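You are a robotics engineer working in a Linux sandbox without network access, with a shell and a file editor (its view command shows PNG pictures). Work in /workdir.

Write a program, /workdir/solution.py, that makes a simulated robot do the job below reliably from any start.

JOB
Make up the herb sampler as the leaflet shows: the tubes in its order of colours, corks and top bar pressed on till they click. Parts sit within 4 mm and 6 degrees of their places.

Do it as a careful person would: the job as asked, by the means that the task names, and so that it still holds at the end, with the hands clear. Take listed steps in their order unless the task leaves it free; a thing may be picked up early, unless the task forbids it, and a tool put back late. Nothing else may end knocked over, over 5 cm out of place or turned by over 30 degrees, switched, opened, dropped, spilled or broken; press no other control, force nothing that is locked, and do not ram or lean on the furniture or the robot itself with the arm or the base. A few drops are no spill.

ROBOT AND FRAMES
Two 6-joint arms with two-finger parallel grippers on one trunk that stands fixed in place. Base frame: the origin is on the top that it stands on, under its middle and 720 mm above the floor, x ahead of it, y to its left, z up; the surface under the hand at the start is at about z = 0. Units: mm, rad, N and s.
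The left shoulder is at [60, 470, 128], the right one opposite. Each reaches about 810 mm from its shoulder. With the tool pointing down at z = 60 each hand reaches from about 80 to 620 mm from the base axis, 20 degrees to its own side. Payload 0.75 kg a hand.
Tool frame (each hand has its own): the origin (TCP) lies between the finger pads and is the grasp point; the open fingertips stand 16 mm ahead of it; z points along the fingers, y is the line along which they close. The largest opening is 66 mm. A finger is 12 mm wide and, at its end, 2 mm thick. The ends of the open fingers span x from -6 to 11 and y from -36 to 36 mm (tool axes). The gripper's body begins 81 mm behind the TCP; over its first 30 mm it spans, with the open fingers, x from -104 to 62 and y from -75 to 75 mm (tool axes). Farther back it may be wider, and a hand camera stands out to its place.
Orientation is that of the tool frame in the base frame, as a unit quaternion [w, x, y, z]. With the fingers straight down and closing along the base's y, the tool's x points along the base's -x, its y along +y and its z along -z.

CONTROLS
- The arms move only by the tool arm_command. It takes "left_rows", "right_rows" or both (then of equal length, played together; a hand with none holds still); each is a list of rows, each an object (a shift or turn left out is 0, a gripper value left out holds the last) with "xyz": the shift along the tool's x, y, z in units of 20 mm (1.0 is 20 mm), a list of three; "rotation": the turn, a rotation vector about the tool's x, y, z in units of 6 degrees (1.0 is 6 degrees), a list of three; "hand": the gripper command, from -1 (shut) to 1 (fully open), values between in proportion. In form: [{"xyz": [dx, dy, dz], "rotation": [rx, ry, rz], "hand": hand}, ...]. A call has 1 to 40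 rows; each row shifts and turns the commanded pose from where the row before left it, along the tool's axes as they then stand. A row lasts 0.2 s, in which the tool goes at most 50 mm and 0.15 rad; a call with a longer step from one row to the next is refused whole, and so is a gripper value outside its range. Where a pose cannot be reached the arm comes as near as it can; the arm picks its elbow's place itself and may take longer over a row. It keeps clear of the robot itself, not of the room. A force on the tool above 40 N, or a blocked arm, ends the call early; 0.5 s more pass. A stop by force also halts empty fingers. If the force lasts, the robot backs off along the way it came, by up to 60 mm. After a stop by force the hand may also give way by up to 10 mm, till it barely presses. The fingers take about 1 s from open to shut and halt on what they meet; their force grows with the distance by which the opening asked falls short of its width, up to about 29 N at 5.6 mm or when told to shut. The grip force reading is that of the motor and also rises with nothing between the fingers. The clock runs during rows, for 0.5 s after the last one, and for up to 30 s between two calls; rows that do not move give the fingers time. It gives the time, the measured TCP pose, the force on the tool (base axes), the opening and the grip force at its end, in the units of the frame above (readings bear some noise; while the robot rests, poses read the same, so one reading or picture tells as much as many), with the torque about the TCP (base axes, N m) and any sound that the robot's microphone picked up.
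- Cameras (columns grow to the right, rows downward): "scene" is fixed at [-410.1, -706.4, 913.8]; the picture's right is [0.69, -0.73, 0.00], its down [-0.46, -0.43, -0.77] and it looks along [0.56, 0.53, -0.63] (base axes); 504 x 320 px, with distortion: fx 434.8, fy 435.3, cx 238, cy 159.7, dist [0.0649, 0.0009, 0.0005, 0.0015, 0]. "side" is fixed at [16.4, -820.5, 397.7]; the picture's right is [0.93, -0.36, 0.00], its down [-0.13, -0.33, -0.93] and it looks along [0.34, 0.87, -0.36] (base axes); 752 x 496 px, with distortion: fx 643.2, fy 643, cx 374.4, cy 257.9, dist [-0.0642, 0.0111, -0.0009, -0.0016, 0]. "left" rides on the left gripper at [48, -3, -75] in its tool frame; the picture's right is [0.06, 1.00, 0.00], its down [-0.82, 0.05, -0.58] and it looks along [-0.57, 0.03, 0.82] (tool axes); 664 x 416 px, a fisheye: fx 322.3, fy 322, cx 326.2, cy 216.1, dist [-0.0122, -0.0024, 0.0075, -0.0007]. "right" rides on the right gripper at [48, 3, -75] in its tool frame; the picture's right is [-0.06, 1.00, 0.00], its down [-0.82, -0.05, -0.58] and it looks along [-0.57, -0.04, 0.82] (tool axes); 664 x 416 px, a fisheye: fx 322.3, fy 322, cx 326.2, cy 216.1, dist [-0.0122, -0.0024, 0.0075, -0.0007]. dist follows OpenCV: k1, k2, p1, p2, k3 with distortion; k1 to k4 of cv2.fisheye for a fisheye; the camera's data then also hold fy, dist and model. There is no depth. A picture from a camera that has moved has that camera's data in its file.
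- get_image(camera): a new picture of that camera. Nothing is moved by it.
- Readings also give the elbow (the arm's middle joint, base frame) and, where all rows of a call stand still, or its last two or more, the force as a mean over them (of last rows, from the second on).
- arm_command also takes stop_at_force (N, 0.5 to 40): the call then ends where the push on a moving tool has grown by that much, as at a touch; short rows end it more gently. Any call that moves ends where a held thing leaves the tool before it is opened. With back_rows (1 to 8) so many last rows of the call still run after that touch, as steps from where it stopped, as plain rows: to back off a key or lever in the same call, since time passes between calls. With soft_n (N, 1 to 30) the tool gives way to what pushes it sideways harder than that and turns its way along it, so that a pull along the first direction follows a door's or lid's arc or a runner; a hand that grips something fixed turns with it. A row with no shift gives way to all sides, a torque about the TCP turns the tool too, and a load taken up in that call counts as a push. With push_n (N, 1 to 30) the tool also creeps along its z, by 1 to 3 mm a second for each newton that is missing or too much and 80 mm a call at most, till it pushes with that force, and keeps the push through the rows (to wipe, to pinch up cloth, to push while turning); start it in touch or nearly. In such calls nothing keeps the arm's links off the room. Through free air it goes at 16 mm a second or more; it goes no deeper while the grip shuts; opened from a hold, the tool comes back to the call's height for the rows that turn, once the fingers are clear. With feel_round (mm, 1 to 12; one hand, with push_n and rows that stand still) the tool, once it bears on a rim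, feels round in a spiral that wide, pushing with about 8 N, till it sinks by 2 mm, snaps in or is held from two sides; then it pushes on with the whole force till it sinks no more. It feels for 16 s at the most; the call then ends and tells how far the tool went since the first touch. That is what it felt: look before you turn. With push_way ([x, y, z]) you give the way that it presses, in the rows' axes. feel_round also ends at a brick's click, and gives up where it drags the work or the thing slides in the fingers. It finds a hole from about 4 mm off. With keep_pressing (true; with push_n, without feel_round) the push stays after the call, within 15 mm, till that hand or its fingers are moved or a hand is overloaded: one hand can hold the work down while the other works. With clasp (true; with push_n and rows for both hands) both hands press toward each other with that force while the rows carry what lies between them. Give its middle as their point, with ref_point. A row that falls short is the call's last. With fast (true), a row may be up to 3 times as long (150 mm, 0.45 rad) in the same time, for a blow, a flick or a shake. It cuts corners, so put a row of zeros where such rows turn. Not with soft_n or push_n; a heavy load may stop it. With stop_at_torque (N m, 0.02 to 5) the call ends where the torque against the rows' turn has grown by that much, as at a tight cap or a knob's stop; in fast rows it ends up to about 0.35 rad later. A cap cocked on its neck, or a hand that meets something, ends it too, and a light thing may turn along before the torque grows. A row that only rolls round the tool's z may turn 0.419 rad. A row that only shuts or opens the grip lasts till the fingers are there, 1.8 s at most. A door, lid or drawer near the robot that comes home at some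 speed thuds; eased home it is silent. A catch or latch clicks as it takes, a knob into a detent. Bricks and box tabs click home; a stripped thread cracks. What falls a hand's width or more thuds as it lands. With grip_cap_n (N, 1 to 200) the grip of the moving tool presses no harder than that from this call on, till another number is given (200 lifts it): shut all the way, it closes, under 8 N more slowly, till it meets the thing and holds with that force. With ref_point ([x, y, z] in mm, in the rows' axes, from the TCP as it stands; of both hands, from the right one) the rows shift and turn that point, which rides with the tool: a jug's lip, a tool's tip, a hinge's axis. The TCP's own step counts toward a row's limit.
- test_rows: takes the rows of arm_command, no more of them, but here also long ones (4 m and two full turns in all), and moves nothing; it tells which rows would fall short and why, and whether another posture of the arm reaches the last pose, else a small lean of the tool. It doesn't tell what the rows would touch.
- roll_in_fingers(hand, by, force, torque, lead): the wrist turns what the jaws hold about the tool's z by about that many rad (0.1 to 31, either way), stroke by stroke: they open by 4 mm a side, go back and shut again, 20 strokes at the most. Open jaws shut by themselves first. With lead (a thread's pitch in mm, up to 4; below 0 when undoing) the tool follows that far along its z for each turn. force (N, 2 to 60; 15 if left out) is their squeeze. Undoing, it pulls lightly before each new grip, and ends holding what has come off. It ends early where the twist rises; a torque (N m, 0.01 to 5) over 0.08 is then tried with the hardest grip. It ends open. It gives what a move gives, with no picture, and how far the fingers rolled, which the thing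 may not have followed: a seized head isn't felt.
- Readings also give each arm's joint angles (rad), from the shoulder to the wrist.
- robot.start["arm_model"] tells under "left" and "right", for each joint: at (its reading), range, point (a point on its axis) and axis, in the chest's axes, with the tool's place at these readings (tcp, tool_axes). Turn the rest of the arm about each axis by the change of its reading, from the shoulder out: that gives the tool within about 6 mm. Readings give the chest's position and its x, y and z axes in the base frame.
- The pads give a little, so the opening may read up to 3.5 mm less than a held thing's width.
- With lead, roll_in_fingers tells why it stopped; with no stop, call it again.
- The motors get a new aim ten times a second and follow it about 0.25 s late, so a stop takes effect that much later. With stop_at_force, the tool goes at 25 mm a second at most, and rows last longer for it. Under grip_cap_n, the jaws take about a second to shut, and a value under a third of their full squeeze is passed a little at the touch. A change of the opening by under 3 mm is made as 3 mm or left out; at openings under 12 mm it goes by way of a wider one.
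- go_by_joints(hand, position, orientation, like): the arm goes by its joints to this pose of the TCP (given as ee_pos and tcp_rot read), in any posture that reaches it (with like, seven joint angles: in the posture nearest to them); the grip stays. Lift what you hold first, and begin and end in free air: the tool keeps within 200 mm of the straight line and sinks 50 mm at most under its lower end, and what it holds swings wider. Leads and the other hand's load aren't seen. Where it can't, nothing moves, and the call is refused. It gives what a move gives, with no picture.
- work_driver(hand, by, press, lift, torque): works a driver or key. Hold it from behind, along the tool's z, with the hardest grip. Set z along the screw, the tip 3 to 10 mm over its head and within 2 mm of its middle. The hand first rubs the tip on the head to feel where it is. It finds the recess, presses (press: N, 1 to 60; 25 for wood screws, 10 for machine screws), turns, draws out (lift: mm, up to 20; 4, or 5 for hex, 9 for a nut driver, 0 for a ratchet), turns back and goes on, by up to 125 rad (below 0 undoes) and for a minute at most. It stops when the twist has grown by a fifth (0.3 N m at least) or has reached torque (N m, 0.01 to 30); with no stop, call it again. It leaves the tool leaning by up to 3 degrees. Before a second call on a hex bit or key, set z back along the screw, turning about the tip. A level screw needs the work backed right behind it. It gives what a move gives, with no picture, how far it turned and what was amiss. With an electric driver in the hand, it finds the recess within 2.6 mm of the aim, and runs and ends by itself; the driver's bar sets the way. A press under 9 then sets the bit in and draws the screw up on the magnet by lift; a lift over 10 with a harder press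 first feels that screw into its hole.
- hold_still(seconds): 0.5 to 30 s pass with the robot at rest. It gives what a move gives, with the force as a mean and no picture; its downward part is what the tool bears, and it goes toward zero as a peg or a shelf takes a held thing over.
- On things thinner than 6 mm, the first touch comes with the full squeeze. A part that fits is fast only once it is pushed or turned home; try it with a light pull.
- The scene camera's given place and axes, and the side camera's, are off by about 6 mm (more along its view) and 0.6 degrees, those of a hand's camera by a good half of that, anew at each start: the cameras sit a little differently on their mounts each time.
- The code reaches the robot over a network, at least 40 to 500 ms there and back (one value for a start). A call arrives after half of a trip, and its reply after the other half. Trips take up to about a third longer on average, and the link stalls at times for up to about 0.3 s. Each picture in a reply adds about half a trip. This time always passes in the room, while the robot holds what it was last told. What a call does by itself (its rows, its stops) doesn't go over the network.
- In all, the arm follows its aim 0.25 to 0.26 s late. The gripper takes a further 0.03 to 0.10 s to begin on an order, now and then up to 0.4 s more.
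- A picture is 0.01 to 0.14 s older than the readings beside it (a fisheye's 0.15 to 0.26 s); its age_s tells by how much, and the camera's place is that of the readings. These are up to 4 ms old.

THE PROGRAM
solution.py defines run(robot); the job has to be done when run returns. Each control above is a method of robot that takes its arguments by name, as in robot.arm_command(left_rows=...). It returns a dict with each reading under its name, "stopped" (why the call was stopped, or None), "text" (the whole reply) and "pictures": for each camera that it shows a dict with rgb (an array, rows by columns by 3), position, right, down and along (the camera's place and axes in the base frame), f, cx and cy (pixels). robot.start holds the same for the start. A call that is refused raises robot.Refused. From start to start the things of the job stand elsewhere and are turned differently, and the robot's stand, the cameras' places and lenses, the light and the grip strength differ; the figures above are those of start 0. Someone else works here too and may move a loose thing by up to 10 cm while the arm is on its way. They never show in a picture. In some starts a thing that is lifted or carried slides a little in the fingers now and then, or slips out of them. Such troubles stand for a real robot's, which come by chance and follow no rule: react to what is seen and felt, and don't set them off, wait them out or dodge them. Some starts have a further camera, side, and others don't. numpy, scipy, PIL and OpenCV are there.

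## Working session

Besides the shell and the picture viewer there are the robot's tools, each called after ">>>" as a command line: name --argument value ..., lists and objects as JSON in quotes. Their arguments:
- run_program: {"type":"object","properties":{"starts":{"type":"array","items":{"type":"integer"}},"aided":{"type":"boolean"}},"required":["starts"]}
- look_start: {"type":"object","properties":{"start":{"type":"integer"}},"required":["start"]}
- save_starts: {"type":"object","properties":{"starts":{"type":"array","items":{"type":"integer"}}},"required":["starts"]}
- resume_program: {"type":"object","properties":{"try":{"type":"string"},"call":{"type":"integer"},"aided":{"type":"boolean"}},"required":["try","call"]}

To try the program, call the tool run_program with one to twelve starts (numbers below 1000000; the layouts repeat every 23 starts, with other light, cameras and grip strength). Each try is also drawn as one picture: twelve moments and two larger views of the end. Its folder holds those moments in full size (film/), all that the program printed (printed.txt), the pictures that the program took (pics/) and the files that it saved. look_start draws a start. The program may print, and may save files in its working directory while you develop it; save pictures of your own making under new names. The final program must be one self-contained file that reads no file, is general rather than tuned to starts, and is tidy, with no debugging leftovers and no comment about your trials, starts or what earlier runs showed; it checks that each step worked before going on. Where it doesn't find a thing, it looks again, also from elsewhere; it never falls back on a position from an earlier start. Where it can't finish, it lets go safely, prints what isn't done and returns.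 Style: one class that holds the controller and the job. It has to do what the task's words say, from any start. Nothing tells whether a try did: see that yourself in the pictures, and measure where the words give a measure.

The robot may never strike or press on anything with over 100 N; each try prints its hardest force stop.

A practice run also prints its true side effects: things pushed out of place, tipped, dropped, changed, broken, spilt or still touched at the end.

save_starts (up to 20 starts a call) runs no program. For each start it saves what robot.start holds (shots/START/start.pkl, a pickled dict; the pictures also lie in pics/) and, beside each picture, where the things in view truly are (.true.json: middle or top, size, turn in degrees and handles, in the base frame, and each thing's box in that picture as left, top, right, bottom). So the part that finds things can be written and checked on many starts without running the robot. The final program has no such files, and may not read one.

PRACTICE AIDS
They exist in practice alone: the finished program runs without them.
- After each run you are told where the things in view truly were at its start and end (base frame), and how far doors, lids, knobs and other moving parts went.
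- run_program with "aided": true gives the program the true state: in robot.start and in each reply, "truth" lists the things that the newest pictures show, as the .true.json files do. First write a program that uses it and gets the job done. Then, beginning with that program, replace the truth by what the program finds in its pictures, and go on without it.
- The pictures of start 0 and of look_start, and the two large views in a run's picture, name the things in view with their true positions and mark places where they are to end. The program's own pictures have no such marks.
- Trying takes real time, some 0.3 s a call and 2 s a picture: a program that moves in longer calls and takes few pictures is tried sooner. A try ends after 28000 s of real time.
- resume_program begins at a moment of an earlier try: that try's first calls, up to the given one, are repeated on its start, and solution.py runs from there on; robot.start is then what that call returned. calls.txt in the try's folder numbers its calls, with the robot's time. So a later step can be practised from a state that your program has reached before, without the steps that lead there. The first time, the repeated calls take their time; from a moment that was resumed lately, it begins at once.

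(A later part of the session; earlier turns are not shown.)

>>> run_program --starts '[252,253,254,255,256,257,258,259,260,261,262,263]'

```text
start 252: the program ran to its end; ended at 862 s after 501 calls; force stops 0; side effects: none; picture: runs/052_start252/film.png
truly, at the start (base frame, mm): teak tube stand middle [335.0, -33.0, 73.0], turned -93.0 degrees; moringa tube middle [386.0, 327.0, 61.0], turned -105.0 degrees; roselle tube middle [328.0, 343.0, 61.0], turned -105.0 degrees; lemongrass tube middle [357.0, 215.0, 61.0], turned -105.0 degrees; blue pea tube middle [314.0, 287.0, 61.0], turned -105.0 degrees; turmeric tube middle [299.0, 231.0, 61.0], turned -105.0 degrees; basil tube middle [371.0, 271.0, 61.0], turned -105.0 degrees; cork middle [264.0, -238.0, 13.0], turned 90.0 degrees; cork middle [308.0, -300.0, 18.0], turned 90.0 degrees; cork middle [308.0, -356.0, 18.0], turned 90.0 degrees; cork middle [410.0, -219.0, 13.0], turned -63.0 degrees; cork middle [368.0, -300.0, 18.0], turned 90.0 degrees; cork middle [403.0, -385.0, 12.0], turned -89.0 degrees; top bar middle [422.0, -6.0, 8.0], turned -88.0 degrees; small parts board middle [338.0, -300.0, 3.0], turned -90.0 degrees; sampler leaflet middle [595.0, 17.0, 133.0], turned -83.0 degrees
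truly, at the end (base frame, mm): teak tube stand middle [335.0, -33.0, 73.0], turned -93.0 degrees; moringa tube middle [340.0, 72.0, 65.0], turned -160.0 degrees; roselle tube middle [338.0, 31.0, 65.0], turned -143.0 degrees; lemongrass tube middle [336.0, -12.0, 65.0], turned -143.0 degrees; blue pea tube middle [333.0, -54.0, 65.0], turned -148.0 degrees; turmeric tube middle [331.0, -95.0, 65.0], turned -153.0 degrees; basil tube middle [329.0, -138.0, 65.0], turned -76.0 degrees; cork middle [340.0, 72.0, 121.0], turned -145.0 degrees; cork middle [333.0, -54.0, 121.0], turned 111.0 degrees; cork middle [329.0, -138.0, 121.0], turned 122.0 degrees; cork middle [338.0, 31.0, 121.0], turned 21.0 degrees; cork middle [331.0, -95.0, 121.0], turned 119.0 degrees; cork middle [336.0, -12.0, 121.0], turned -107.0 degrees; top bar middle [335.0, -33.0, 142.0], turned -93.0 degrees; small parts board middle [338.0, -300.0, 3.0], turned -90.0 degrees; filling block middle [342.0, 279.0, 13.0], turned -105.0 degrees

start 253: the program ran to its end; ended at 884 s after 513 calls; force stops 0; side effects: none; picture: runs/052_start253/film.png
truly, at the start (base frame, mm): teak tube stand middle [313.0, -10.0, 73.0], turned 88.0 degrees; moringa tube middle [370.0, 336.0, 61.0], turned -84.0 degrees; roselle tube middle [310.0, 330.0, 61.0], turned -84.0 degrees; lemongrass tube middle [381.0, 220.0, 61.0], turned -84.0 degrees; blue pea tube middle [316.0, 272.0, 61.0], turned -84.0 degrees; turmeric tube middle [322.0, 214.0, 61.0], turned -84.0 degrees; basil tube middle [376.0, 278.0, 61.0], turned -84.0 degrees; cork middle [290.0, -252.0, 18.0], turned 151.0 degrees; cork middle [286.0, -308.0, 18.0], turned -117.0 degrees; cork middle [337.0, -383.0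, 18.0], turned 120.0 degrees; cork middle [413.0, -268.0, 13.0], turned -95.0 degrees; cork middle [367.0, -323.0, 18.0], turned 90.0 degrees; cork middle [388.0, -386.0, 18.0], turned -179.0 degrees; top bar middle [446.0, -20.0, 8.0], turned 96.0 degrees; small parts board middle [337.0, -323.0, 3.0], turned -90.0 degrees; filling block middle [346.0, 275.0, 13.0], turned -84.0 degrees
truly, at the end (base frame, mm): teak tube stand middle [313.0, -10.0, 73.0], turned 88.0 degrees; moringa tube middle [310.0, -116.0, 65.0], turned -138.0 degrees; roselle tube middle [311.0, -73.0, 65.0], turned -117.0 degrees; lemongrass tube middle [313.0, -32.0, 65.0], turned -91.0 degrees; blue pea tube middle [313.0, 11.0, 65.0], turned -106.0 degrees; turmeric tube middle [314.0, 52.0, 65.0], turned -102.0 degrees; basil tube middle [316.0, 94.0, 65.0], turned -130.0 degrees; cork middle [313.0, -32.0, 121.0], turned 165.0 degrees; cork middle [311.0, -73.0, 121.0], turned -95.0 degrees; cork middle [313.0, 11.0, 121.0], turned -166.0 degrees; cork middle [316.0, 94.0, 121.0], turned 12.0 degrees; cork middle [310.0, -116.0, 121.0], turned 122.0 degrees; cork middle [314.0, 52.0, 121.0], turned -76.0 degrees; top bar middle [313.0, -10.0, 142.0], turned 88.0 degrees; small parts board middle [337.0, -323.0, 3.0], turned -90.0 degrees; filling block middle [346.0, 275.0, 13.0], turned -84.0 degrees

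start 254: the program ran to its end; ended at 815 s after 476 calls; force stops 0; side effects: none; picture: runs/052_start254/film.png
truly, at the start (base frame, mm): teak tube stand middle [326.0, 93.0, 73.0], turned -90.0 degrees; moringa tube middle [399.0, 430.0, 61.0], turned -86.0 degrees; roselle tube middle [340.0, 427.0, 61.0], turned -86.0 degrees; lemongrass tube middle [407.0, 315.0, 61.0], turned -86.0 degrees; blue pea tube middle [343.0, 369.0, 61.0], turned -86.0 degrees; turmeric tube middle [347.0, 311.0, 61.0], turned -86.0 degrees; basil tube middle [403.0, 372.0, 61.0], turned -86.0 degrees; cork middle [326.0, -107.0, 13.0], turned 147.0 degrees; cork middle [308.0, -200.0, 18.0], turned 90.0 degrees; cork middle [317.0, -273.0, 18.0], turned -172.0 degrees; cork middle [360.0, -145.0, 18.0], turned 16.0 degrees; cork middle [368.0, -200.0, 18.0], turned 90.0 degrees; cork middle [368.0, -256.0, 18.0], turned 90.0 degrees; top bar middle [416.0, -37.0, 8.0], turned 92.0 degrees; small parts board middle [338.0, -200.0, 3.0], turned -90.0 degrees; sampler leaflet middle [586.0, -9.0, 133.0], turned -79.0 degrees
truly, at the end (base frame, mm): teak tube stand middle [239.0, 65.0, 73.0], turned -96.0 degrees; moringa tube middle [250.0, 170.0, 65.0], turned -160.0 degrees; roselle tube middle [245.0, 128.0, 65.0], turned -144.0 degrees; lemongrass tube middle [240.0, 87.0, 65.0], turned -129.0 degrees; blue pea tube middle [236.0, 44.0, 65.0], turned -148.0 degrees; turmeric tube middle [232.0, 3.0, 65.0], turned -109.0 degrees; basil tube middle [226.0, -39.0, 65.0], turned -138.0 degrees; cork middle [250.0, 170.0, 121.0], turned 175.0 degrees; cork middle [226.0, -39.0, 121.0], turned 111.0 degrees; cork middle [245.0, 128.0, 121.0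], turned -66.0 degrees; cork middle [236.0, 44.0, 121.0], turned -8.0 degrees; cork middle [232.0, 3.0, 121.0], turned 117.0 degrees; cork middle [240.0, 87.0, 121.0], turned 124.0 degrees; top bar middle [239.0, 65.0, 142.0], turned 84.0 degrees; filling block middle [373.0, 371.0, 13.0], turned -86.0 degrees; tea towel middle [347.0, -429.0, 15.0], its own corners [[223.0, -391.0, 1.0], [210.0, -513.0, 1.0], [485.0, -526.0, 1.0], [499.0, -384.0, 1.0]], 44% lying open

start 255: the program ran to its end; ended at 877 s after 523 calls; force stops 0; side effects: none; picture: runs/052_start255/film.png
truly, at the start (base frame, mm): teak tube stand middle [345.0, 75.0, 73.0], turned -94.0 degrees; moringa tube middle [403.0, 427.0, 61.0], turned -107.0 degrees; roselle tube middle [346.0, 445.0, 61.0], turned -107.0 degrees; lemongrass tube middle [368.0, 316.0, 61.0], turned -107.0 degrees; blue pea tube middle [329.0, 389.0, 61.0], turned -107.0 degrees; turmeric tube middle [311.0, 334.0, 61.0], turned -107.0 degrees; basil tube middle [386.0, 371.0, 61.0], turned -107.0 degrees; cork middle [300.0, -150.0, 18.0], turned -147.0 degrees; cork middle [380.0, -259.0, 18.0], turned -51.0 degrees; cork middle [277.0, -280.0, 12.0], turned -164.0 degrees; cork middle [375.0, -144.0, 18.0], turned 90.0 degrees; cork middle [375.0, -200.0, 18.0], turned 90.0 degrees; cork middle [330.0, -308.0, 13.0], turned 6.0 degrees; top bar middle [447.0, 64.0, 8.0], turned -86.0 degrees; small parts board middle [345.0, -200.0, 3.0], turned -90.0 degrees; filling block middle [357.0, 380.0, 13.0], turned -107.0 degrees
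truly, at the end (base frame, mm): teak tube stand middle [345.0, 75.0, 73.0], turned -94.0 degrees; moringa tube middle [352.0, 180.0, 65.0], turned 179.0 degrees; roselle tube middle [349.0, 138.0, 65.0], turned -167.0 degrees; lemongrass tube middle [346.0, 97.0, 65.0], turned -130.0 degrees; blue pea tube middle [343.0, 55.0, 65.0], turned -155.0 degrees; turmeric tube middle [340.0, 13.0, 65.0], turned -143.0 degrees; basil tube middle [337.0, -29.0, 65.0], turned -155.0 degrees; cork middle [343.0, 55.0, 121.0], turned 170.0 degrees; cork middle [346.0, 97.0, 121.0], turned 14.0 degrees; cork middle [349.0, 138.0, 121.0], turned -111.0 degrees; cork middle [340.0, 13.0, 121.0], turned 103.0 degrees; cork middle [337.0, -29.0, 121.0], turned 105.0 degrees; cork middle [352.0, 180.0, 121.0], turned -14.0 degrees; top bar middle [345.0, 75.0, 142.0], turned -94.0 degrees; filling block middle [355.0, 381.0, 13.0], turned -107.0 degrees; tea towel middle [347.0, -429.0, 15.0], its own corners [[223.0, -391.0, 1.0], [210.0, -513.0, 1.0], [485.0, -526.0, 1.0], [500.0, -384.0, 1.0]], 44% lying open

start 256: the program ran to its end; ended at 794 s after 478 calls; force stops 0; side effects: none; picture: runs/052_start256/film.png
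truly, at the start (base frame, mm): teak tube stand middle [334.0, 14.0, 73.0], turned -87.0 degrees; moringa tube middle [350.0, 377.0, 61.0], turned -90.0 degrees; roselle tube middle [290.0, 377.0, 61.0], turned -90.0 degrees; lemongrass tube middle [350.0, 261.0, 61.0], turned -90.0 degrees; blue pea tube middle [290.0, 319.0, 61.0], turned -90.0 degrees; turmeric tube middle [290.0, 261.0, 61.0], turned -90.0 degrees; basil tube middle [350.0, 319.0, 61.0], turned -90.0 degrees; cork middle [294.0, -189.0, 18.0], turned 22.0 degrees; cork middle [340.0, -263.0, 18.0], turned -68.0 degrees; cork middle [313.0, -329.0, 18.0], turned -135.0 degrees; cork middle [365.0, -197.0, 18.0], turned 89.0 degrees; cork middle [408.0, -281.0, 12.0], turned 60.0 degrees; cork middle [378.0, -354.0, 13.0], turned -22.0 degrees; top bar middle [441.0, 43.0, 8.0], turned -89.0 degrees; small parts board middle [333.0, -252.0, 3.0], turned -91.0 degrees; filling block middle [320.0, 319.0, 13.0], turned -90.0 degrees
truly, at the end (base frame, mm): teak tube stand middle [334.0, 14.0, 73.0], turned -87.0 degrees; moringa tube middle [329.0, 119.0, 65.0], turned -146.0 degrees; roselle tube middle [331.0, 78.0, 65.0], turned -125.0 degrees; lemongrass tube middle [333.0, 36.0, 65.0], turned -111.0 degrees; blue pea tube middle [335.0, -7.0, 65.0], turned -126.0 degrees; turmeric tube middle [337.0, -48.0, 65.0], turned -89.0 degrees; basil tube middle [340.0, -90.0, 65.0], turned -119.0 degrees; cork middle [335.0, -7.0, 121.0], turned 66.0 degrees; cork middle [340.0, -90.0, 121.0], turned -41.0 degrees; cork middle [331.0, 78.0, 121.0], turned -128.0 degrees; cork middle [337.0, -48.0, 121.0], turned 95.0 degrees; cork middle [333.0, 36.0, 121.0], turned 94.0 degrees; cork middle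 [329.0, 119.0, 121.0], turned 153.0 degrees; top bar middle [334.0, 14.0, 142.0], turned -87.0 degrees; filling block middle [320.0, 319.0, 13.0], turned -90.0 degrees; tea towel middle [347.0, -479.0, 15.0], its own corners [[223.0, -441.0, 1.0], [210.0, -563.0, 1.0], [485.0, -576.0, 1.0], [499.0, -434.0, 1.0]], 44% lying open

start 257: the program ran to its end; ended at 972 s after 501 calls; force stops 0; side effects: none; picture: runs/052_start257/film.png
truly, at the start (base frame, mm): teak tube stand middle [273.0, 48.0, 73.0], turned 57.0 degrees; moringa tube middle [405.0, 373.0, 61.0], turned -110.0 degrees; roselle tube middle [348.0, 394.0, 61.0], turned -110.0 degrees; lemongrass tube middle [365.0, 264.0, 61.0], turned -110.0 degrees; blue pea tube middle [328.0, 340.0, 61.0], turned -110.0 degrees; turmeric tube middle [309.0, 285.0, 61.0], turned -110.0 degrees; basil tube middle [385.0, 319.0, 61.0], turned -110.0 degrees; cork middle [335.0, -158.0, 18.0], turned 69.0 degrees; cork middle [320.0, -227.0, 18.0], turned 173.0 degrees; cork middle [291.0, -264.0, 18.0], turned 76.0 degrees; cork middle [387.0, -157.0, 18.0], turned 65.0 degrees; cork middle [417.0, -214.0, 13.0], turned 75.0 degrees; cork middle [349.0, -279.0, 18.0], turned 76.0 degrees; top bar middle [472.0, -7.0, 8.0], turned -90.0 degrees; small parts board middle [334.0, -217.0, 3.0], turned -104.0 degrees; filling block middle [357.0, 329.0, 13.0], turned -110.0 degrees
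truly, at the end (base frame, mm): teak tube stand middle [273.0, 48.0, 73.0], turned 57.0 degrees; moringa tube middle [216.0, -40.0, 65.0], turned 172.0 degrees; roselle tube middle [239.0, -5.0, 65.0], turned 171.0 degrees; lemongrass tube middle [262.0, 30.0, 65.0], turned -169.0 degrees; blue pea tube middle [285.0, 66.0, 65.0], turned -177.0 degrees; turmeric tube middle [308.0, 101.0, 65.0], turned -167.0 degrees; basil tube middle [331.0, 136.0, 65.0], turned 167.0 degrees; cork middle [239.0, -5.0, 121.0], turned 92.0 degrees; cork middle [216.0, -40.0, 121.0], turned -158.0 degrees; cork middle [285.0, 66.0, 121.0], turned 95.0 degrees; cork middle [262.0, 30.0, 121.0], turned 93.0 degrees; cork middle [331.0, 136.0, 121.0], turned 62.0 degrees; cork middle [308.0, 101.0, 121.0], turned -171.0 degrees; top bar middle [273.0, 48.0, 142.0], turned -123.0 degrees; filling block middle [357.0, 329.0, 13.0], turned -110.0 degrees; tea towel middle [347.0, -479.0, 15.0], its own corners [[223.0, -441.0, 1.0], [210.0, -563.0, 1.0], [485.0, -576.0, 1.0], [500.0, -434.0, 1.0]], 44% lying open

start 258: the program ran to its end; ended at 1077 s after 584 calls; force stops 0; side effects: none; picture: runs/052_start258/film.png
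truly, at the start (base frame, mm): teak tube stand middle [329.0, 44.0, 73.0], turned -102.0 degrees; moringa tube middle [365.0, 409.0, 61.0], turned -71.0 degrees; roselle tube middle [308.0, 390.0, 61.0], turned -71.0 degrees; lemongrass tube middle [402.0, 299.0, 61.0], turned -71.0 degrees; blue pea tube middle [327.0, 335.0, 61.0], turned -71.0 degrees; turmeric tube middle [345.0, 280.0, 61.0], turned -71.0 degrees; basil tube middle [384.0, 354.0, 61.0], turned -71.0 degrees; cork middle [326.0, -238.0, 18.0], turned -174.0 degrees; cork middle [426.0, -195.0, 14.0], turned 94.0 degrees; cork middle [372.0, -259.0, 18.0], turned 165.0 degrees; cork middle [367.0, -145.0, 13.0], turned 175.0 degrees; cork middle [293.0, -142.0, 13.0], turned 5.0 degrees; cork middle [379.0, -349.0, 13.0], turned -6.0 degrees; top bar middle [447.0, 20.0, 8.0], turned -86.0 degrees; small parts board middle [347.0, -248.0, 3.0], turned -93.0 degrees; sampler leaflet middle [622.0, -59.0, 133.0], turned -91.0 degrees
truly, at the end (base frame, mm): teak tube stand middle [328.0, 44.0, 73.0], turned -102.0 degrees; moringa tube middle [350.0, 147.0, 65.0], turned -146.0 degrees; roselle tube middle [342.0, 106.0, 65.0], turned -117.0 degrees; lemongrass tube middle [333.0, 65.0, 65.0], turned -102.0 degrees; blue pea tube middle [324.0, 24.0, 65.0], turned -117.0 degrees; turmeric tube middle [315.0, -17.0, 65.0], turned -94.0 degrees; basil tube middle [306.0, -58.0, 65.0], turned -124.0 degrees; cork middle [324.0, 24.0, 121.0], turned -151.0 degrees; cork middle [342.0, 106.0, 121.0], turned 165.0 degrees; cork middle [315.0, -17.0, 121.0], turned -164.0 degrees; cork middle [333.0, 65.0, 121.0], turned -160.0 degrees; cork middle [306.0, -58.0, 121.0], turned 115.0 degrees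; cork middle [350.0, 147.0, 121.0], turned -32.0 degrees; top bar middle [328.0, 44.0, 142.0], turned -102.0 degrees; filling block middle [355.0, 344.0, 13.0], turned -71.0 degrees; tea towel middle [347.0, -479.0, 15.0], its own corners [[223.0, -441.0, 1.0], [210.0, -563.0, 1.0], [485.0, -576.0, 1.0], [500.0, -434.0, 1.0]], 44% lying open

start 259: the program ran to its end; ended at 818 s after 502 calls; force stops 0; side effects: none; picture: runs/052_start259/film.png
truly, at the start (base frame, mm): teak tube stand middle [296.0, 50.0, 73.0], turned -121.0 degrees; moringa tube middle [360.0, 378.0, 61.0], turned -76.0 degrees; roselle tube middle [302.0, 364.0, 61.0], turned -76.0 degrees; lemongrass tube middle [388.0, 265.0, 61.0], turned -76.0 degrees; blue pea tube middle [316.0, 307.0, 61.0], turned -76.0 degrees; turmeric tube middle [330.0, 251.0, 61.0], turned -76.0 degrees; basil tube middle [374.0, 322.0, 61.0], turned -76.0 degrees; cork middle [313.0, -151.0, 13.0], turned -126.0 degrees; cork middle [311.0, -253.0, 18.0], turned 74.0 degrees; cork middle [386.0, -336.0, 12.0], turned 39.0 degrees; cork middle [404.0, -170.0, 12.0], turned 163.0 degrees; cork middle [420.0, -265.0, 13.0], turned -172.0 degrees; cork middle [341.0, -358.0, 13.0], turned 133.0 degrees; top bar middle [456.0, 30.0, 8.0], turned -90.0 degrees; small parts board middle [339.0, -261.0, 3.0], turned -106.0 degrees; filling block middle [345.0, 315.0, 13.0], turned -76.0 degrees
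truly, at the end (base frame, mm): teak tube stand middle [296.0, 50.0, 73.0], turned -121.0 degrees; moringa tube middle [350.0, 140.0, 65.0], turned -165.0 degrees; roselle tube middle [329.0, 104.0, 65.0], turned -142.0 degrees; lemongrass tube middle [307.0, 68.0, 65.0], turned -109.0 degrees; blue pea tube middle [285.0, 32.0, 65.0], turned -134.0 degrees; turmeric tube middle [264.0, -5.0, 65.0], turned -127.0 degrees; basil tube middle [242.0, -40.0, 65.0], turned -142.0 degrees; cork middle [307.0, 68.0, 121.0], turned -142.0 degrees; cork middle [264.0, -5.0, 121.0], turned 93.0 degrees; cork middle [242.0, -40.0, 121.0], turned 76.0 degrees; cork middle [285.0, 32.0, 121.0], turned -179.0 degrees; cork middle [329.0, 104.0, 121.0], turned -114.0 degrees; cork middle [350.0, 140.0, 121.0], turned -114.0 degrees; top bar middle [296.0, 50.0, 142.0], turned -121.0 degrees; filling block middle [344.0, 315.0, 13.0], turned -76.0 degrees; tea towel middle [347.0, -479.0, 15.0], its own corners [[223.0, -441.0, 1.0], [210.0, -563.0, 1.0], [485.0, -576.0, 1.0], [499.0, -434.0, 1.0]], 44% lying open

start 260: the program ran to its end; ended at 980 s after 515 calls; force stops 0; side effects: none; picture: runs/052_start260/film.png
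truly, at the start (base frame, mm): teak tube stand middle [328.0, -20.0, 73.0], turned -90.0 degrees; moringa tube middle [378.0, 326.0, 61.0], turned -101.0 degrees; roselle tube middle [319.0, 337.0, 61.0], turned -101.0 degrees; lemongrass tube middle [355.0, 212.0, 61.0], turned -101.0 degrees; blue pea tube middle [308.0, 281.0, 61.0], turned -101.0 degrees; turmeric tube middle [296.0, 224.0, 61.0], turned -101.0 degrees; basil tube middle [366.0, 269.0, 61.0], turned -101.0 degrees; cork middle [315.0, -205.0, 13.0], turned -57.0 degrees; cork middle [308.0, -300.0, 18.0], turned 90.0 degrees; cork middle [272.0, -380.0, 12.0], turned 28.0 degrees; cork middle [368.0, -244.0, 18.0], turned 90.0 degrees; cork middle [369.0, -291.0, 18.0], turned 14.0 degrees; cork middle [364.0, -346.0, 18.0], turned 14.0 degrees; top bar middle [443.0, -10.0, 8.0], turned -76.0 degrees; small parts board middle [338.0, -300.0, 3.0], turned -90.0 degrees; filling block middle [337.0, 275.0, 13.0], turned -101.0 degrees
truly, at the end (base frame, mm): teak tube stand middle [328.0, -20.0, 73.0], turned -90.0 degrees; moringa tube middle [328.0, 85.0, 65.0], turned -151.0 degrees; roselle tube middle [328.0, 43.0, 65.0], turned -135.0 degrees; lemongrass tube middle [328.0, 1.0, 65.0], turned -122.0 degrees; blue pea tube middle [328.0, -41.0, 65.0], turned -138.0 degrees; turmeric tube middle [328.0, -83.0, 65.0], turned -143.0 degrees; basil tube middle [328.0, -125.0, 65.0], turned -128.0 degrees; cork middle [328.0, 85.0, 121.0], turned -80.0 degrees; cork middle [328.0, -125.0, 121.0], turned 116.0 degrees; cork middle [328.0, 43.0, 121.0], turned 141.0 degrees; cork middle [328.0, -41.0, 121.0], turned 99.0 degrees; cork middle [328.0, -83.0, 121.0], turned 44.0 degrees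; cork middle [328.0, 1.0, 121.0], turned 52.0 degrees; top bar middle [328.0, -20.0, 142.0], turned -90.0 degrees; filling block middle [336.0, 275.0, 13.0], turned -101.0 degrees; small parts board middle [338.0, -300.0, 3.0], turned -90.0 degrees

start 261: the program ran to its end; ended at 881 s after 496 calls; force stops 0; side effects: none; picture: runs/052_start261/film.png
truly, at the start (base frame, mm): teak tube stand middle [317.0, 81.0, 73.0], turned -81.0 degrees; moringa tube middle [399.0, 424.0, 61.0], turned -95.0 degrees; roselle tube middle [339.0, 429.0, 61.0], turned -95.0 degrees; lemongrass tube middle [389.0, 308.0, 61.0], turned -95.0 degrees; blue pea tube middle [334.0, 372.0, 61.0], turned -95.0 degrees; turmeric tube middle [329.0, 314.0, 61.0], turned -95.0 degrees; basil tube middle [394.0, 366.0, 61.0], turned -95.0 degrees; cork middle [285.0, -147.0, 18.0], turned -142.0 degrees; cork middle [308.0, -203.0, 18.0], turned 89.0 degrees; cork middle [308.0, -259.0, 18.0], turned 89.0 degrees; cork middle [352.0, -163.0, 18.0], turned -3.0 degrees; cork middle [368.0, -204.0, 18.0], turned 89.0 degrees; cork middle [378.0, -314.0, 13.0], turned 178.0 degrees; top bar middle [432.0, 81.0, 8.0], turned 84.0 degrees; small parts board middle [338.0, -203.0, 3.0], turned -91.0 degrees; filling block middle [364.0, 369.0, 13.0], turned -95.0 degrees
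truly, at the end (base frame, mm): teak tube stand middle [316.0, 81.0, 73.0], turned -81.0 degrees; moringa tube middle [301.0, 185.0, 65.0], turned -154.0 degrees; roselle tube middle [306.0, 144.0, 65.0], turned -138.0 degrees; lemongrass tube middle [313.0, 102.0, 65.0], turned -121.0 degrees; blue pea tube middle [319.0, 60.0, 65.0], turned -141.0 degrees; turmeric tube middle [326.0, 19.0, 65.0], turned -115.0 degrees; basil tube middle [332.0, -23.0, 65.0], turned -143.0 degrees; cork middle [319.0, 60.0, 121.0], turned -128.0 degrees; cork middle [332.0, -23.0, 121.0], turned 111.0 degrees; cork middle [306.0, 144.0, 121.0], turned 144.0 degrees; cork middle [326.0, 19.0, 121.0], turned -42.0 degrees; cork middle [313.0, 102.0, 121.0], turned 117.0 degrees; cork middle [301.0, 185.0, 121.0], turned -1.0 degrees; top bar middle [316.0, 81.0, 142.0], turned 99.0 degrees; filling block middle [363.0, 369.0, 13.0], turned -95.0 degrees; tea towel middle [347.0, -429.0, 15.0], its own corners [[223.0, -391.0, 1.0], [210.0, -513.0, 1.0], [485.0, -526.0, 1.0], [499.0, -384.0, 1.0]], 44% lying open

start 262: the program ran to its end; ended at 844 s after 494 calls; force stops 0; side effects: none; picture: runs/052_start262/film.png
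truly, at the start (base frame, mm): teak tube stand middle [330.0, 68.0, 73.0], turned -81.0 degrees; moringa tube middle [337.0, 438.0, 61.0], turned -54.0 degrees; roselle tube middle [289.0, 403.0, 61.0], turned -54.0 degrees; lemongrass tube middle [405.0, 344.0, 61.0], turned -54.0 degrees; blue pea tube middle [323.0, 356.0, 61.0], turned -54.0 degrees; turmeric tube middle [356.0, 309.0, 61.0], turned -54.0 degrees; basil tube middle [371.0, 391.0, 61.0], turned -54.0 degrees; cork middle [285.0, -154.0, 18.0], turned 99.0 degrees; cork middle [322.0, -206.0, 18.0], turned 17.0 degrees; cork middle [323.0, -266.0, 18.0], turned 36.0 degrees; cork middle [345.0, -145.0, 18.0], turned 99.0 degrees; cork middle [372.0, -185.0, 18.0], turned 177.0 degrees; cork middle [374.0, -253.0, 18.0], turned 31.0 degrees; top bar middle [446.0, 51.0, 8.0], turned -90.0 degrees; small parts board middle [323.0, -205.0, 3.0], turned -81.0 degrees; filling block middle [347.0, 374.0, 13.0], turned -54.0 degrees
truly, at the end (base frame, mm): teak tube stand middle [330.0, 68.0, 73.0], turned -81.0 degrees; moringa tube middle [314.0, 172.0, 65.0], turned -113.0 degrees; roselle tube middle [320.0, 131.0, 65.0], turned -89.0 degrees; lemongrass tube middle [327.0, 89.0, 65.0], turned -87.0 degrees; blue pea tube middle [334.0, 47.0, 65.0], turned -95.0 degrees; turmeric tube middle [339.0, 5.0, 65.0], turned -91.0 degrees; basil tube middle [346.0, -36.0, 65.0], turned -121.0 degrees; cork middle [339.0, 5.0, 121.0], turned 99.0 degrees; cork middle [314.0, 172.0, 121.0], turned 115.0 degrees; cork middle [320.0, 131.0, 121.0], turned 65.0 degrees; cork middle [334.0, 47.0, 121.0], turned 53.0 degrees; cork middle [346.0, -36.0, 121.0], turned -156.0 degrees; cork middle [327.0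, 89.0, 121.0], turned 111.0 degrees; top bar middle [330.0, 68.0, 142.0], turned -81.0 degrees; filling block middle [344.0, 375.0, 13.0], turned -54.0 degrees; tea towel middle [347.0, -429.0, 15.0], its own corners [[223.0, -391.0, 1.0], [210.0, -513.0, 1.0], [485.0, -526.0, 1.0], [500.0, -384.0, 1.0]], 44% lying open

start 263: the program ran to its end; ended at 761 s after 483 calls; force stops 0; side effects: none; picture: runs/052_start263/film.png
truly, at the start (base frame, mm): teak tube stand middle [349.0, 16.0, 73.0], turned -95.0 degrees; moringa tube middle [353.0, 378.0, 61.0], turned -90.0 degrees; roselle tube middle [293.0, 379.0, 61.0], turned -90.0 degrees; lemongrass tube middle [353.0, 262.0, 61.0], turned -90.0 degrees; blue pea tube middle [293.0, 321.0, 61.0], turned -90.0 degrees; turmeric tube middle [293.0, 263.0, 61.0], turned -90.0 degrees; basil tube middle [353.0, 320.0, 61.0], turned -90.0 degrees; cork middle [277.0, -186.0, 13.0], turned -142.0 degrees; cork middle [311.0, -260.0, 18.0], turned 16.0 degrees; cork middle [336.0, -344.0, 18.0], turned 174.0 degrees; cork middle [368.0, -215.0, 18.0], turned 95.0 degrees; cork middle [389.0, -257.0, 18.0], turned 72.0 degrees; cork middle [271.0, -319.0, 12.0], turned 17.0 degrees; top bar middle [441.0, 144.0, 8.0], turned -92.0 degrees; small parts board middle [344.0, -273.0, 3.0], turned -85.0 degrees; filling block middle [323.0, 321.0, 13.0], turned -90.0 degrees
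truly, at the end (base frame, mm): teak tube stand middle [349.0, 16.0, 73.0], turned -95.0 degrees; moringa tube middle [358.0, 121.0, 65.0], turned -153.0 degrees; roselle tube middle [354.0, 79.0, 65.0], turned -134.0 degrees; lemongrass tube middle [351.0, 37.0, 65.0], turned -105.0 degrees; blue pea tube middle [347.0, -5.0, 65.0], turned -137.0 degrees; turmeric tube middle [343.0, -46.0, 65.0], turned -99.0 degrees; basil tube middle [339.0, -88.0, 65.0], turned -128.0 degrees; cork middle [358.0, 121.0, 121.0], turned -125.0 degrees; cork middle [339.0, -88.0, 121.0], turned 31.0 degrees; cork middle [354.0, 79.0, 121.0], turned -81.0 degrees; cork middle [347.0, -5.0, 121.0], turned 65.0 degrees; cork middle [343.0, -46.0, 121.0], turned 95.0 degrees; cork middle [351.0, 37.0, 121.0], turned 37.0 degrees; top bar middle [349.0, 16.0, 142.0], turned -95.0 degrees; filling block middle [323.0, 321.0, 13.0], turned -90.0 degrees; tea towel middle [347.0, -479.0, 15.0], its own corners [[223.0, -441.0, 1.0], [210.0, -563.0, 1.0], [485.0, -576.0, 1.0], [500.0, -434.0, 1.0]], 44% lying open
```

```bash
cd /workdir; for d in runs/052_start*; do echo "$d printed: $(wc -c < $d/printed.txt) bytes; go_by_joints: $(grep -c go_by_joints $d/calls.txt)"; done; ls runs/052_start254; cat runs/052_start*/printed.txt | head -30; echo
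```

```text
runs/052_start252 printed: 0 bytes; go_by_joints: 2
runs/052_start253 printed: 0 bytes; go_by_joints: 4
runs/052_start254 printed: 0 bytes; go_by_joints: 2
runs/052_start255 printed: 0 bytes; go_by_joints: 4
runs/052_start256 printed: 0 bytes; go_by_joints: 2
runs/052_start257 printed: 0 bytes; go_by_joints: 4
runs/052_start258 printed: 0 bytes; go_by_joints: 2
runs/052_start259 printed: 0 bytes; go_by_joints: 2
runs/052_start260 printed: 0 bytes; go_by_joints: 2
runs/052_start261 printed: 0 bytes; go_by_joints: 2
runs/052_start262 printed: 0 bytes; go_by_joints: 4
runs/052_start263 printed: 0 bytes; go_by_joints: 4
calls.txt
film
film.png
pics
printed.txt
solution.py
```

View /workdir/runs/052_start254/film.png

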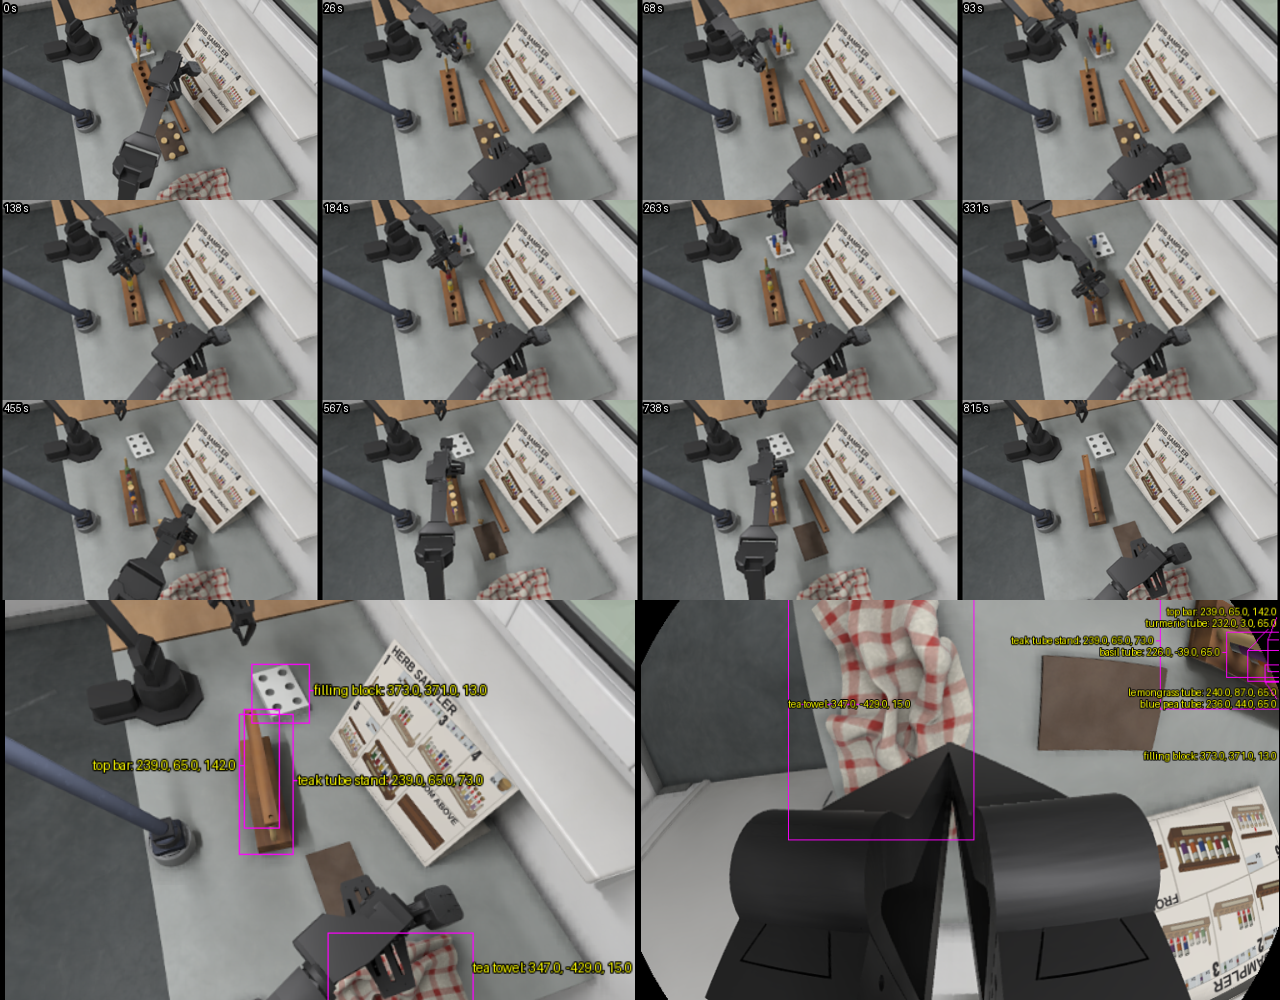

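View /workdir/runs/052_start253/film.png

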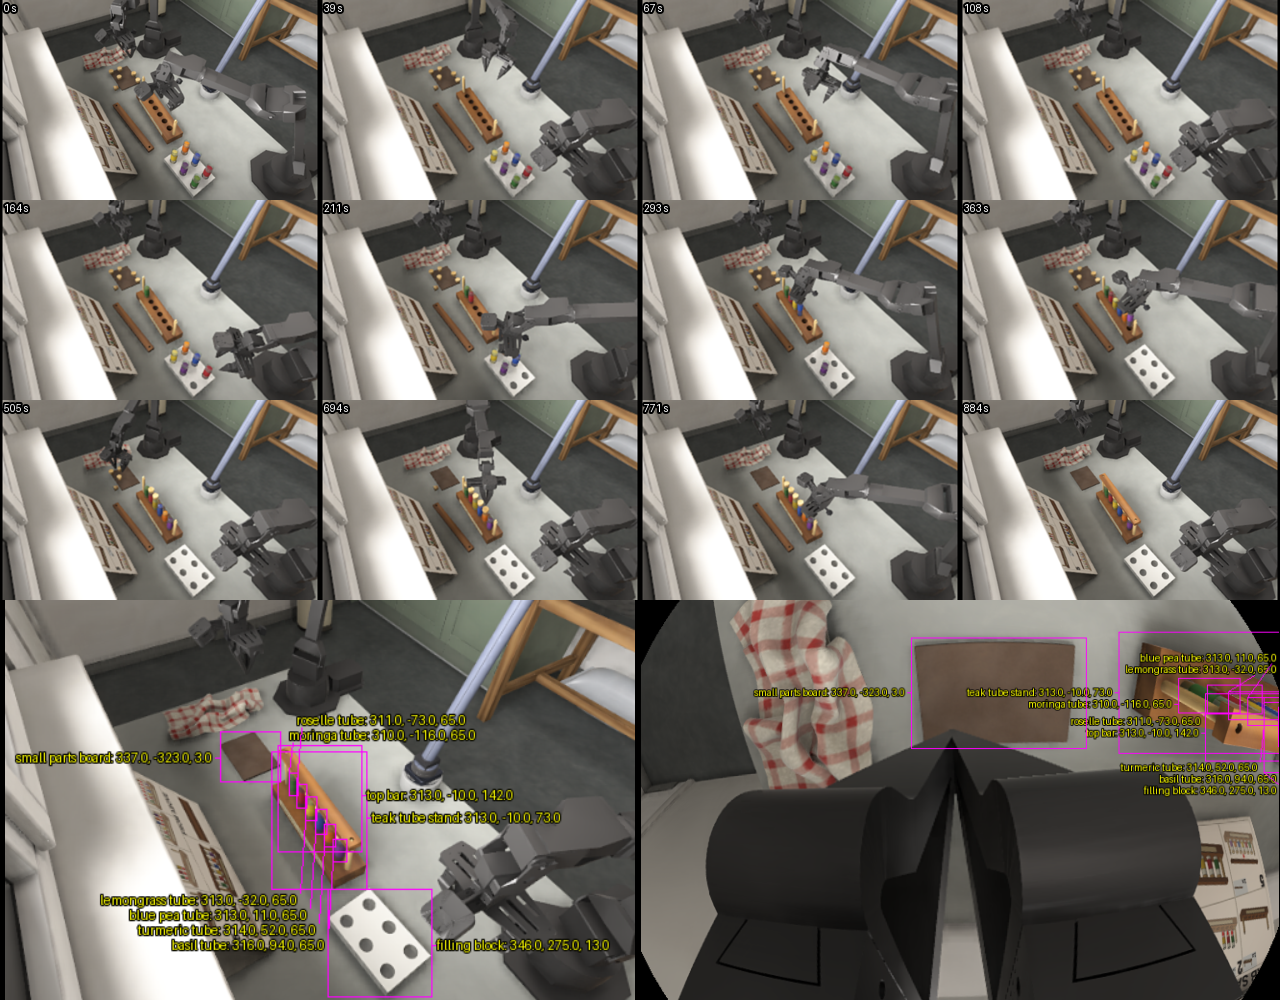

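```bash
cd /workdir; cat > /tmp/chk.py <<'E'
import numpy as np
D={
252:((335,-33,-93),[(340,72),(338,31),(336,-12),(333,-54),(331,-95),(329,-138)],[(340,72),(333,-54),(329,-138),(338,31),(331,-95),(336,-12)],(335,-33,-93)),
253:((313,-10,88),[(310,-116),(311,-73),(313,-32),(313,11),(314,52),(316,94)],[(313,-32),(311,-73),(313,11),(316,94),(310,-116),(314,52)],(313,-10,88)),
254:((239,65,-96),[(250,170),(245,128),(240,87),(236,44),(232,3),(226,-39)],[(250,170),(226,-39),(245,128),(236,44),(232,3),(240,87)],(239,65,84)),
255:((345,75,-94),[(352,180),(349,138),(346,97),(343,55),(340,13),(337,-29)],[(343,55),(346,97),(349,138),(340,13),(337,-29),(352,180)],(345,75,-94)),
256:((334,14,-87),[(329,119),(331,78),(333,36),(335,-7),(337,-48),(340,-90)],[(335,-7),(340,-90),(331,78),(337,-48),(333,36),(329,119)],(334,14,-87)),
257:((273,48,57),[(216,-40),(239,-5),(262,30),(285,66),(308,101),(331,136)],[(239,-5),(216,-40),(285,66),(262,30),(331,136),(308,101)],(273,48,-123)),
258:((328,44,-102),[(350,147),(342,106),(333,65),(324,24),(315,-17),(306,-58)],[(324,24),(342,106),(315,-17),(333,65),(306,-58),(350,147)],(328,44,-102)),
259:((296,50,-121),[(350,140),(329,104),(307,68),(285,32),(264,-5),(242,-40)],[(307,68),(264,-5),(242,-40),(285,32),(329,104),(350,140)],(296,50,-121)),
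260:((328,-20,-90),[(328,85),(328,43),(328,1),(328,-41),(328,-83),(328,-125)],[(328,85),(328,-125),(328,43),(328,-41),(328,-83),(328,1)],(328,-20,-90)),
261:((316,81,-81),[(301,185),(306,144),(313,102),(319,60),(326,19),(332,-23)],[(319,60),(332,-23),(306,144),(326,19),(313,102),(301,185)],(316,81,99)),
262:((330,68,-81),[(314,172),(320,131),(327,89),(334,47),(339,5),(346,-36)],[(339,5),(314,172),(320,131),(334,47),(346,-36),(327,89)],(330,68,-81)),
263:((349,16,-95),[(358,121),(354,79),(351,37),(347,-5),(343,-46),(339,-88)],[(358,121),(339,-88),(354,79),(347,-5),(343,-46),(351,37)],(349,16,-95))}
for s,(st,t,c,b) in D.items():
    a=np.radians(st[2]); H=np.array(st[:2])+np.outer(42*(np.arange(6)-2.5),[np.cos(a),np.sin(a)])
    et=np.linalg.norm(np.array(t)-H,axis=1).max()
    ec=np.linalg.norm(np.array(c)[None]-H[:,None],axis=2).min(1).max()
    print(s,'tubes %.1f corks %.1f bar %.1f mm, %d deg'%(et,ec,np.hypot(b[0]-st[0],b[1]-st[1]),(b[2]-st[2]+90)%180-90))
E
python3 /tmp/chk.py
for s in 253 255 257 262 263; do echo "== $s"; grep -n go_by_joints runs/052_start$s/calls.txt | cut -c1-140; done
grep -n "go_by_joints\|def anchor\|\.anchor(" solution.py
cmp solution.py runs/052_start252/solution.py && echo "same file as was run"; grep -nE "open\(|pickle|np\.load|imread|truth|imwrite" solution.py; grep -n "^class \|^def run" solution.py
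```

```text
252 tubes 1.2 corks 1.2 bar 0.0 mm, 0 deg
253 tubes 1.5 corks 1.5 bar 0.0 mm, 0 deg
254 tubes 2.1 corks 2.1 bar 0.0 mm, 0 deg
255 tubes 1.1 corks 1.1 bar 0.0 mm, 0 deg
256 tubes 1.1 corks 1.1 bar 0.0 mm, 0 deg
257 tubes 0.8 corks 0.8 bar 0.0 mm, 0 deg
258 tubes 1.0 corks 1.0 bar 0.0 mm, 0 deg
259 tubes 1.1 corks 1.1 bar 0.0 mm, 0 deg
260 tubes 0.0 corks 0.0 bar 0.0 mm, 0 deg
261 tubes 1.5 corks 1.5 bar 0.0 mm, 0 deg
262 tubes 1.2 corks 1.2 bar 0.0 mm, 0 deg
263 tubes 1.0 corks 1.0 bar 0.0 mm, 0 deg
== 253
1:1 0.8 s go_by_joints
2:2 1.7 s go_by_joints
128:128 219.2 s go_by_joints
129:129 220.1 s go_by_joints
== 255
1:1 0.8 s go_by_joints
2:2 1.6 s go_by_joints
192:192 323.9 s go_by_joints
193:193 324.7 s go_by_joints
== 257
1:1 0.9 s go_by_joints
2:2 2.0 s go_by_joints
317:317 605.7 s go_by_joints
318:318 606.8 s go_by_joints
== 262
1:1 0.8 s go_by_joints
2:2 1.7 s go_by_joints
389:389 668.1 s go_by_joints
390:390 669.0 s go_by_joints
== 263
1:1 0.8 s go_by_joints
2:2 1.5 s go_by_joints
416:416 661.7 s go_by_joints
417:417 662.5 s go_by_joints
674:    def anchor(self, arm):
682:            self.call(self.robot.go_by_joints, hand=arm.name, position=aim[:3, 3].tolist(),
1860:            self.anchor(arm)
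same file as was run
88:class Trouble(Exception):
92:class NoWay(Trouble):
600:class HerbSampler:
1905:def run(robot):
```

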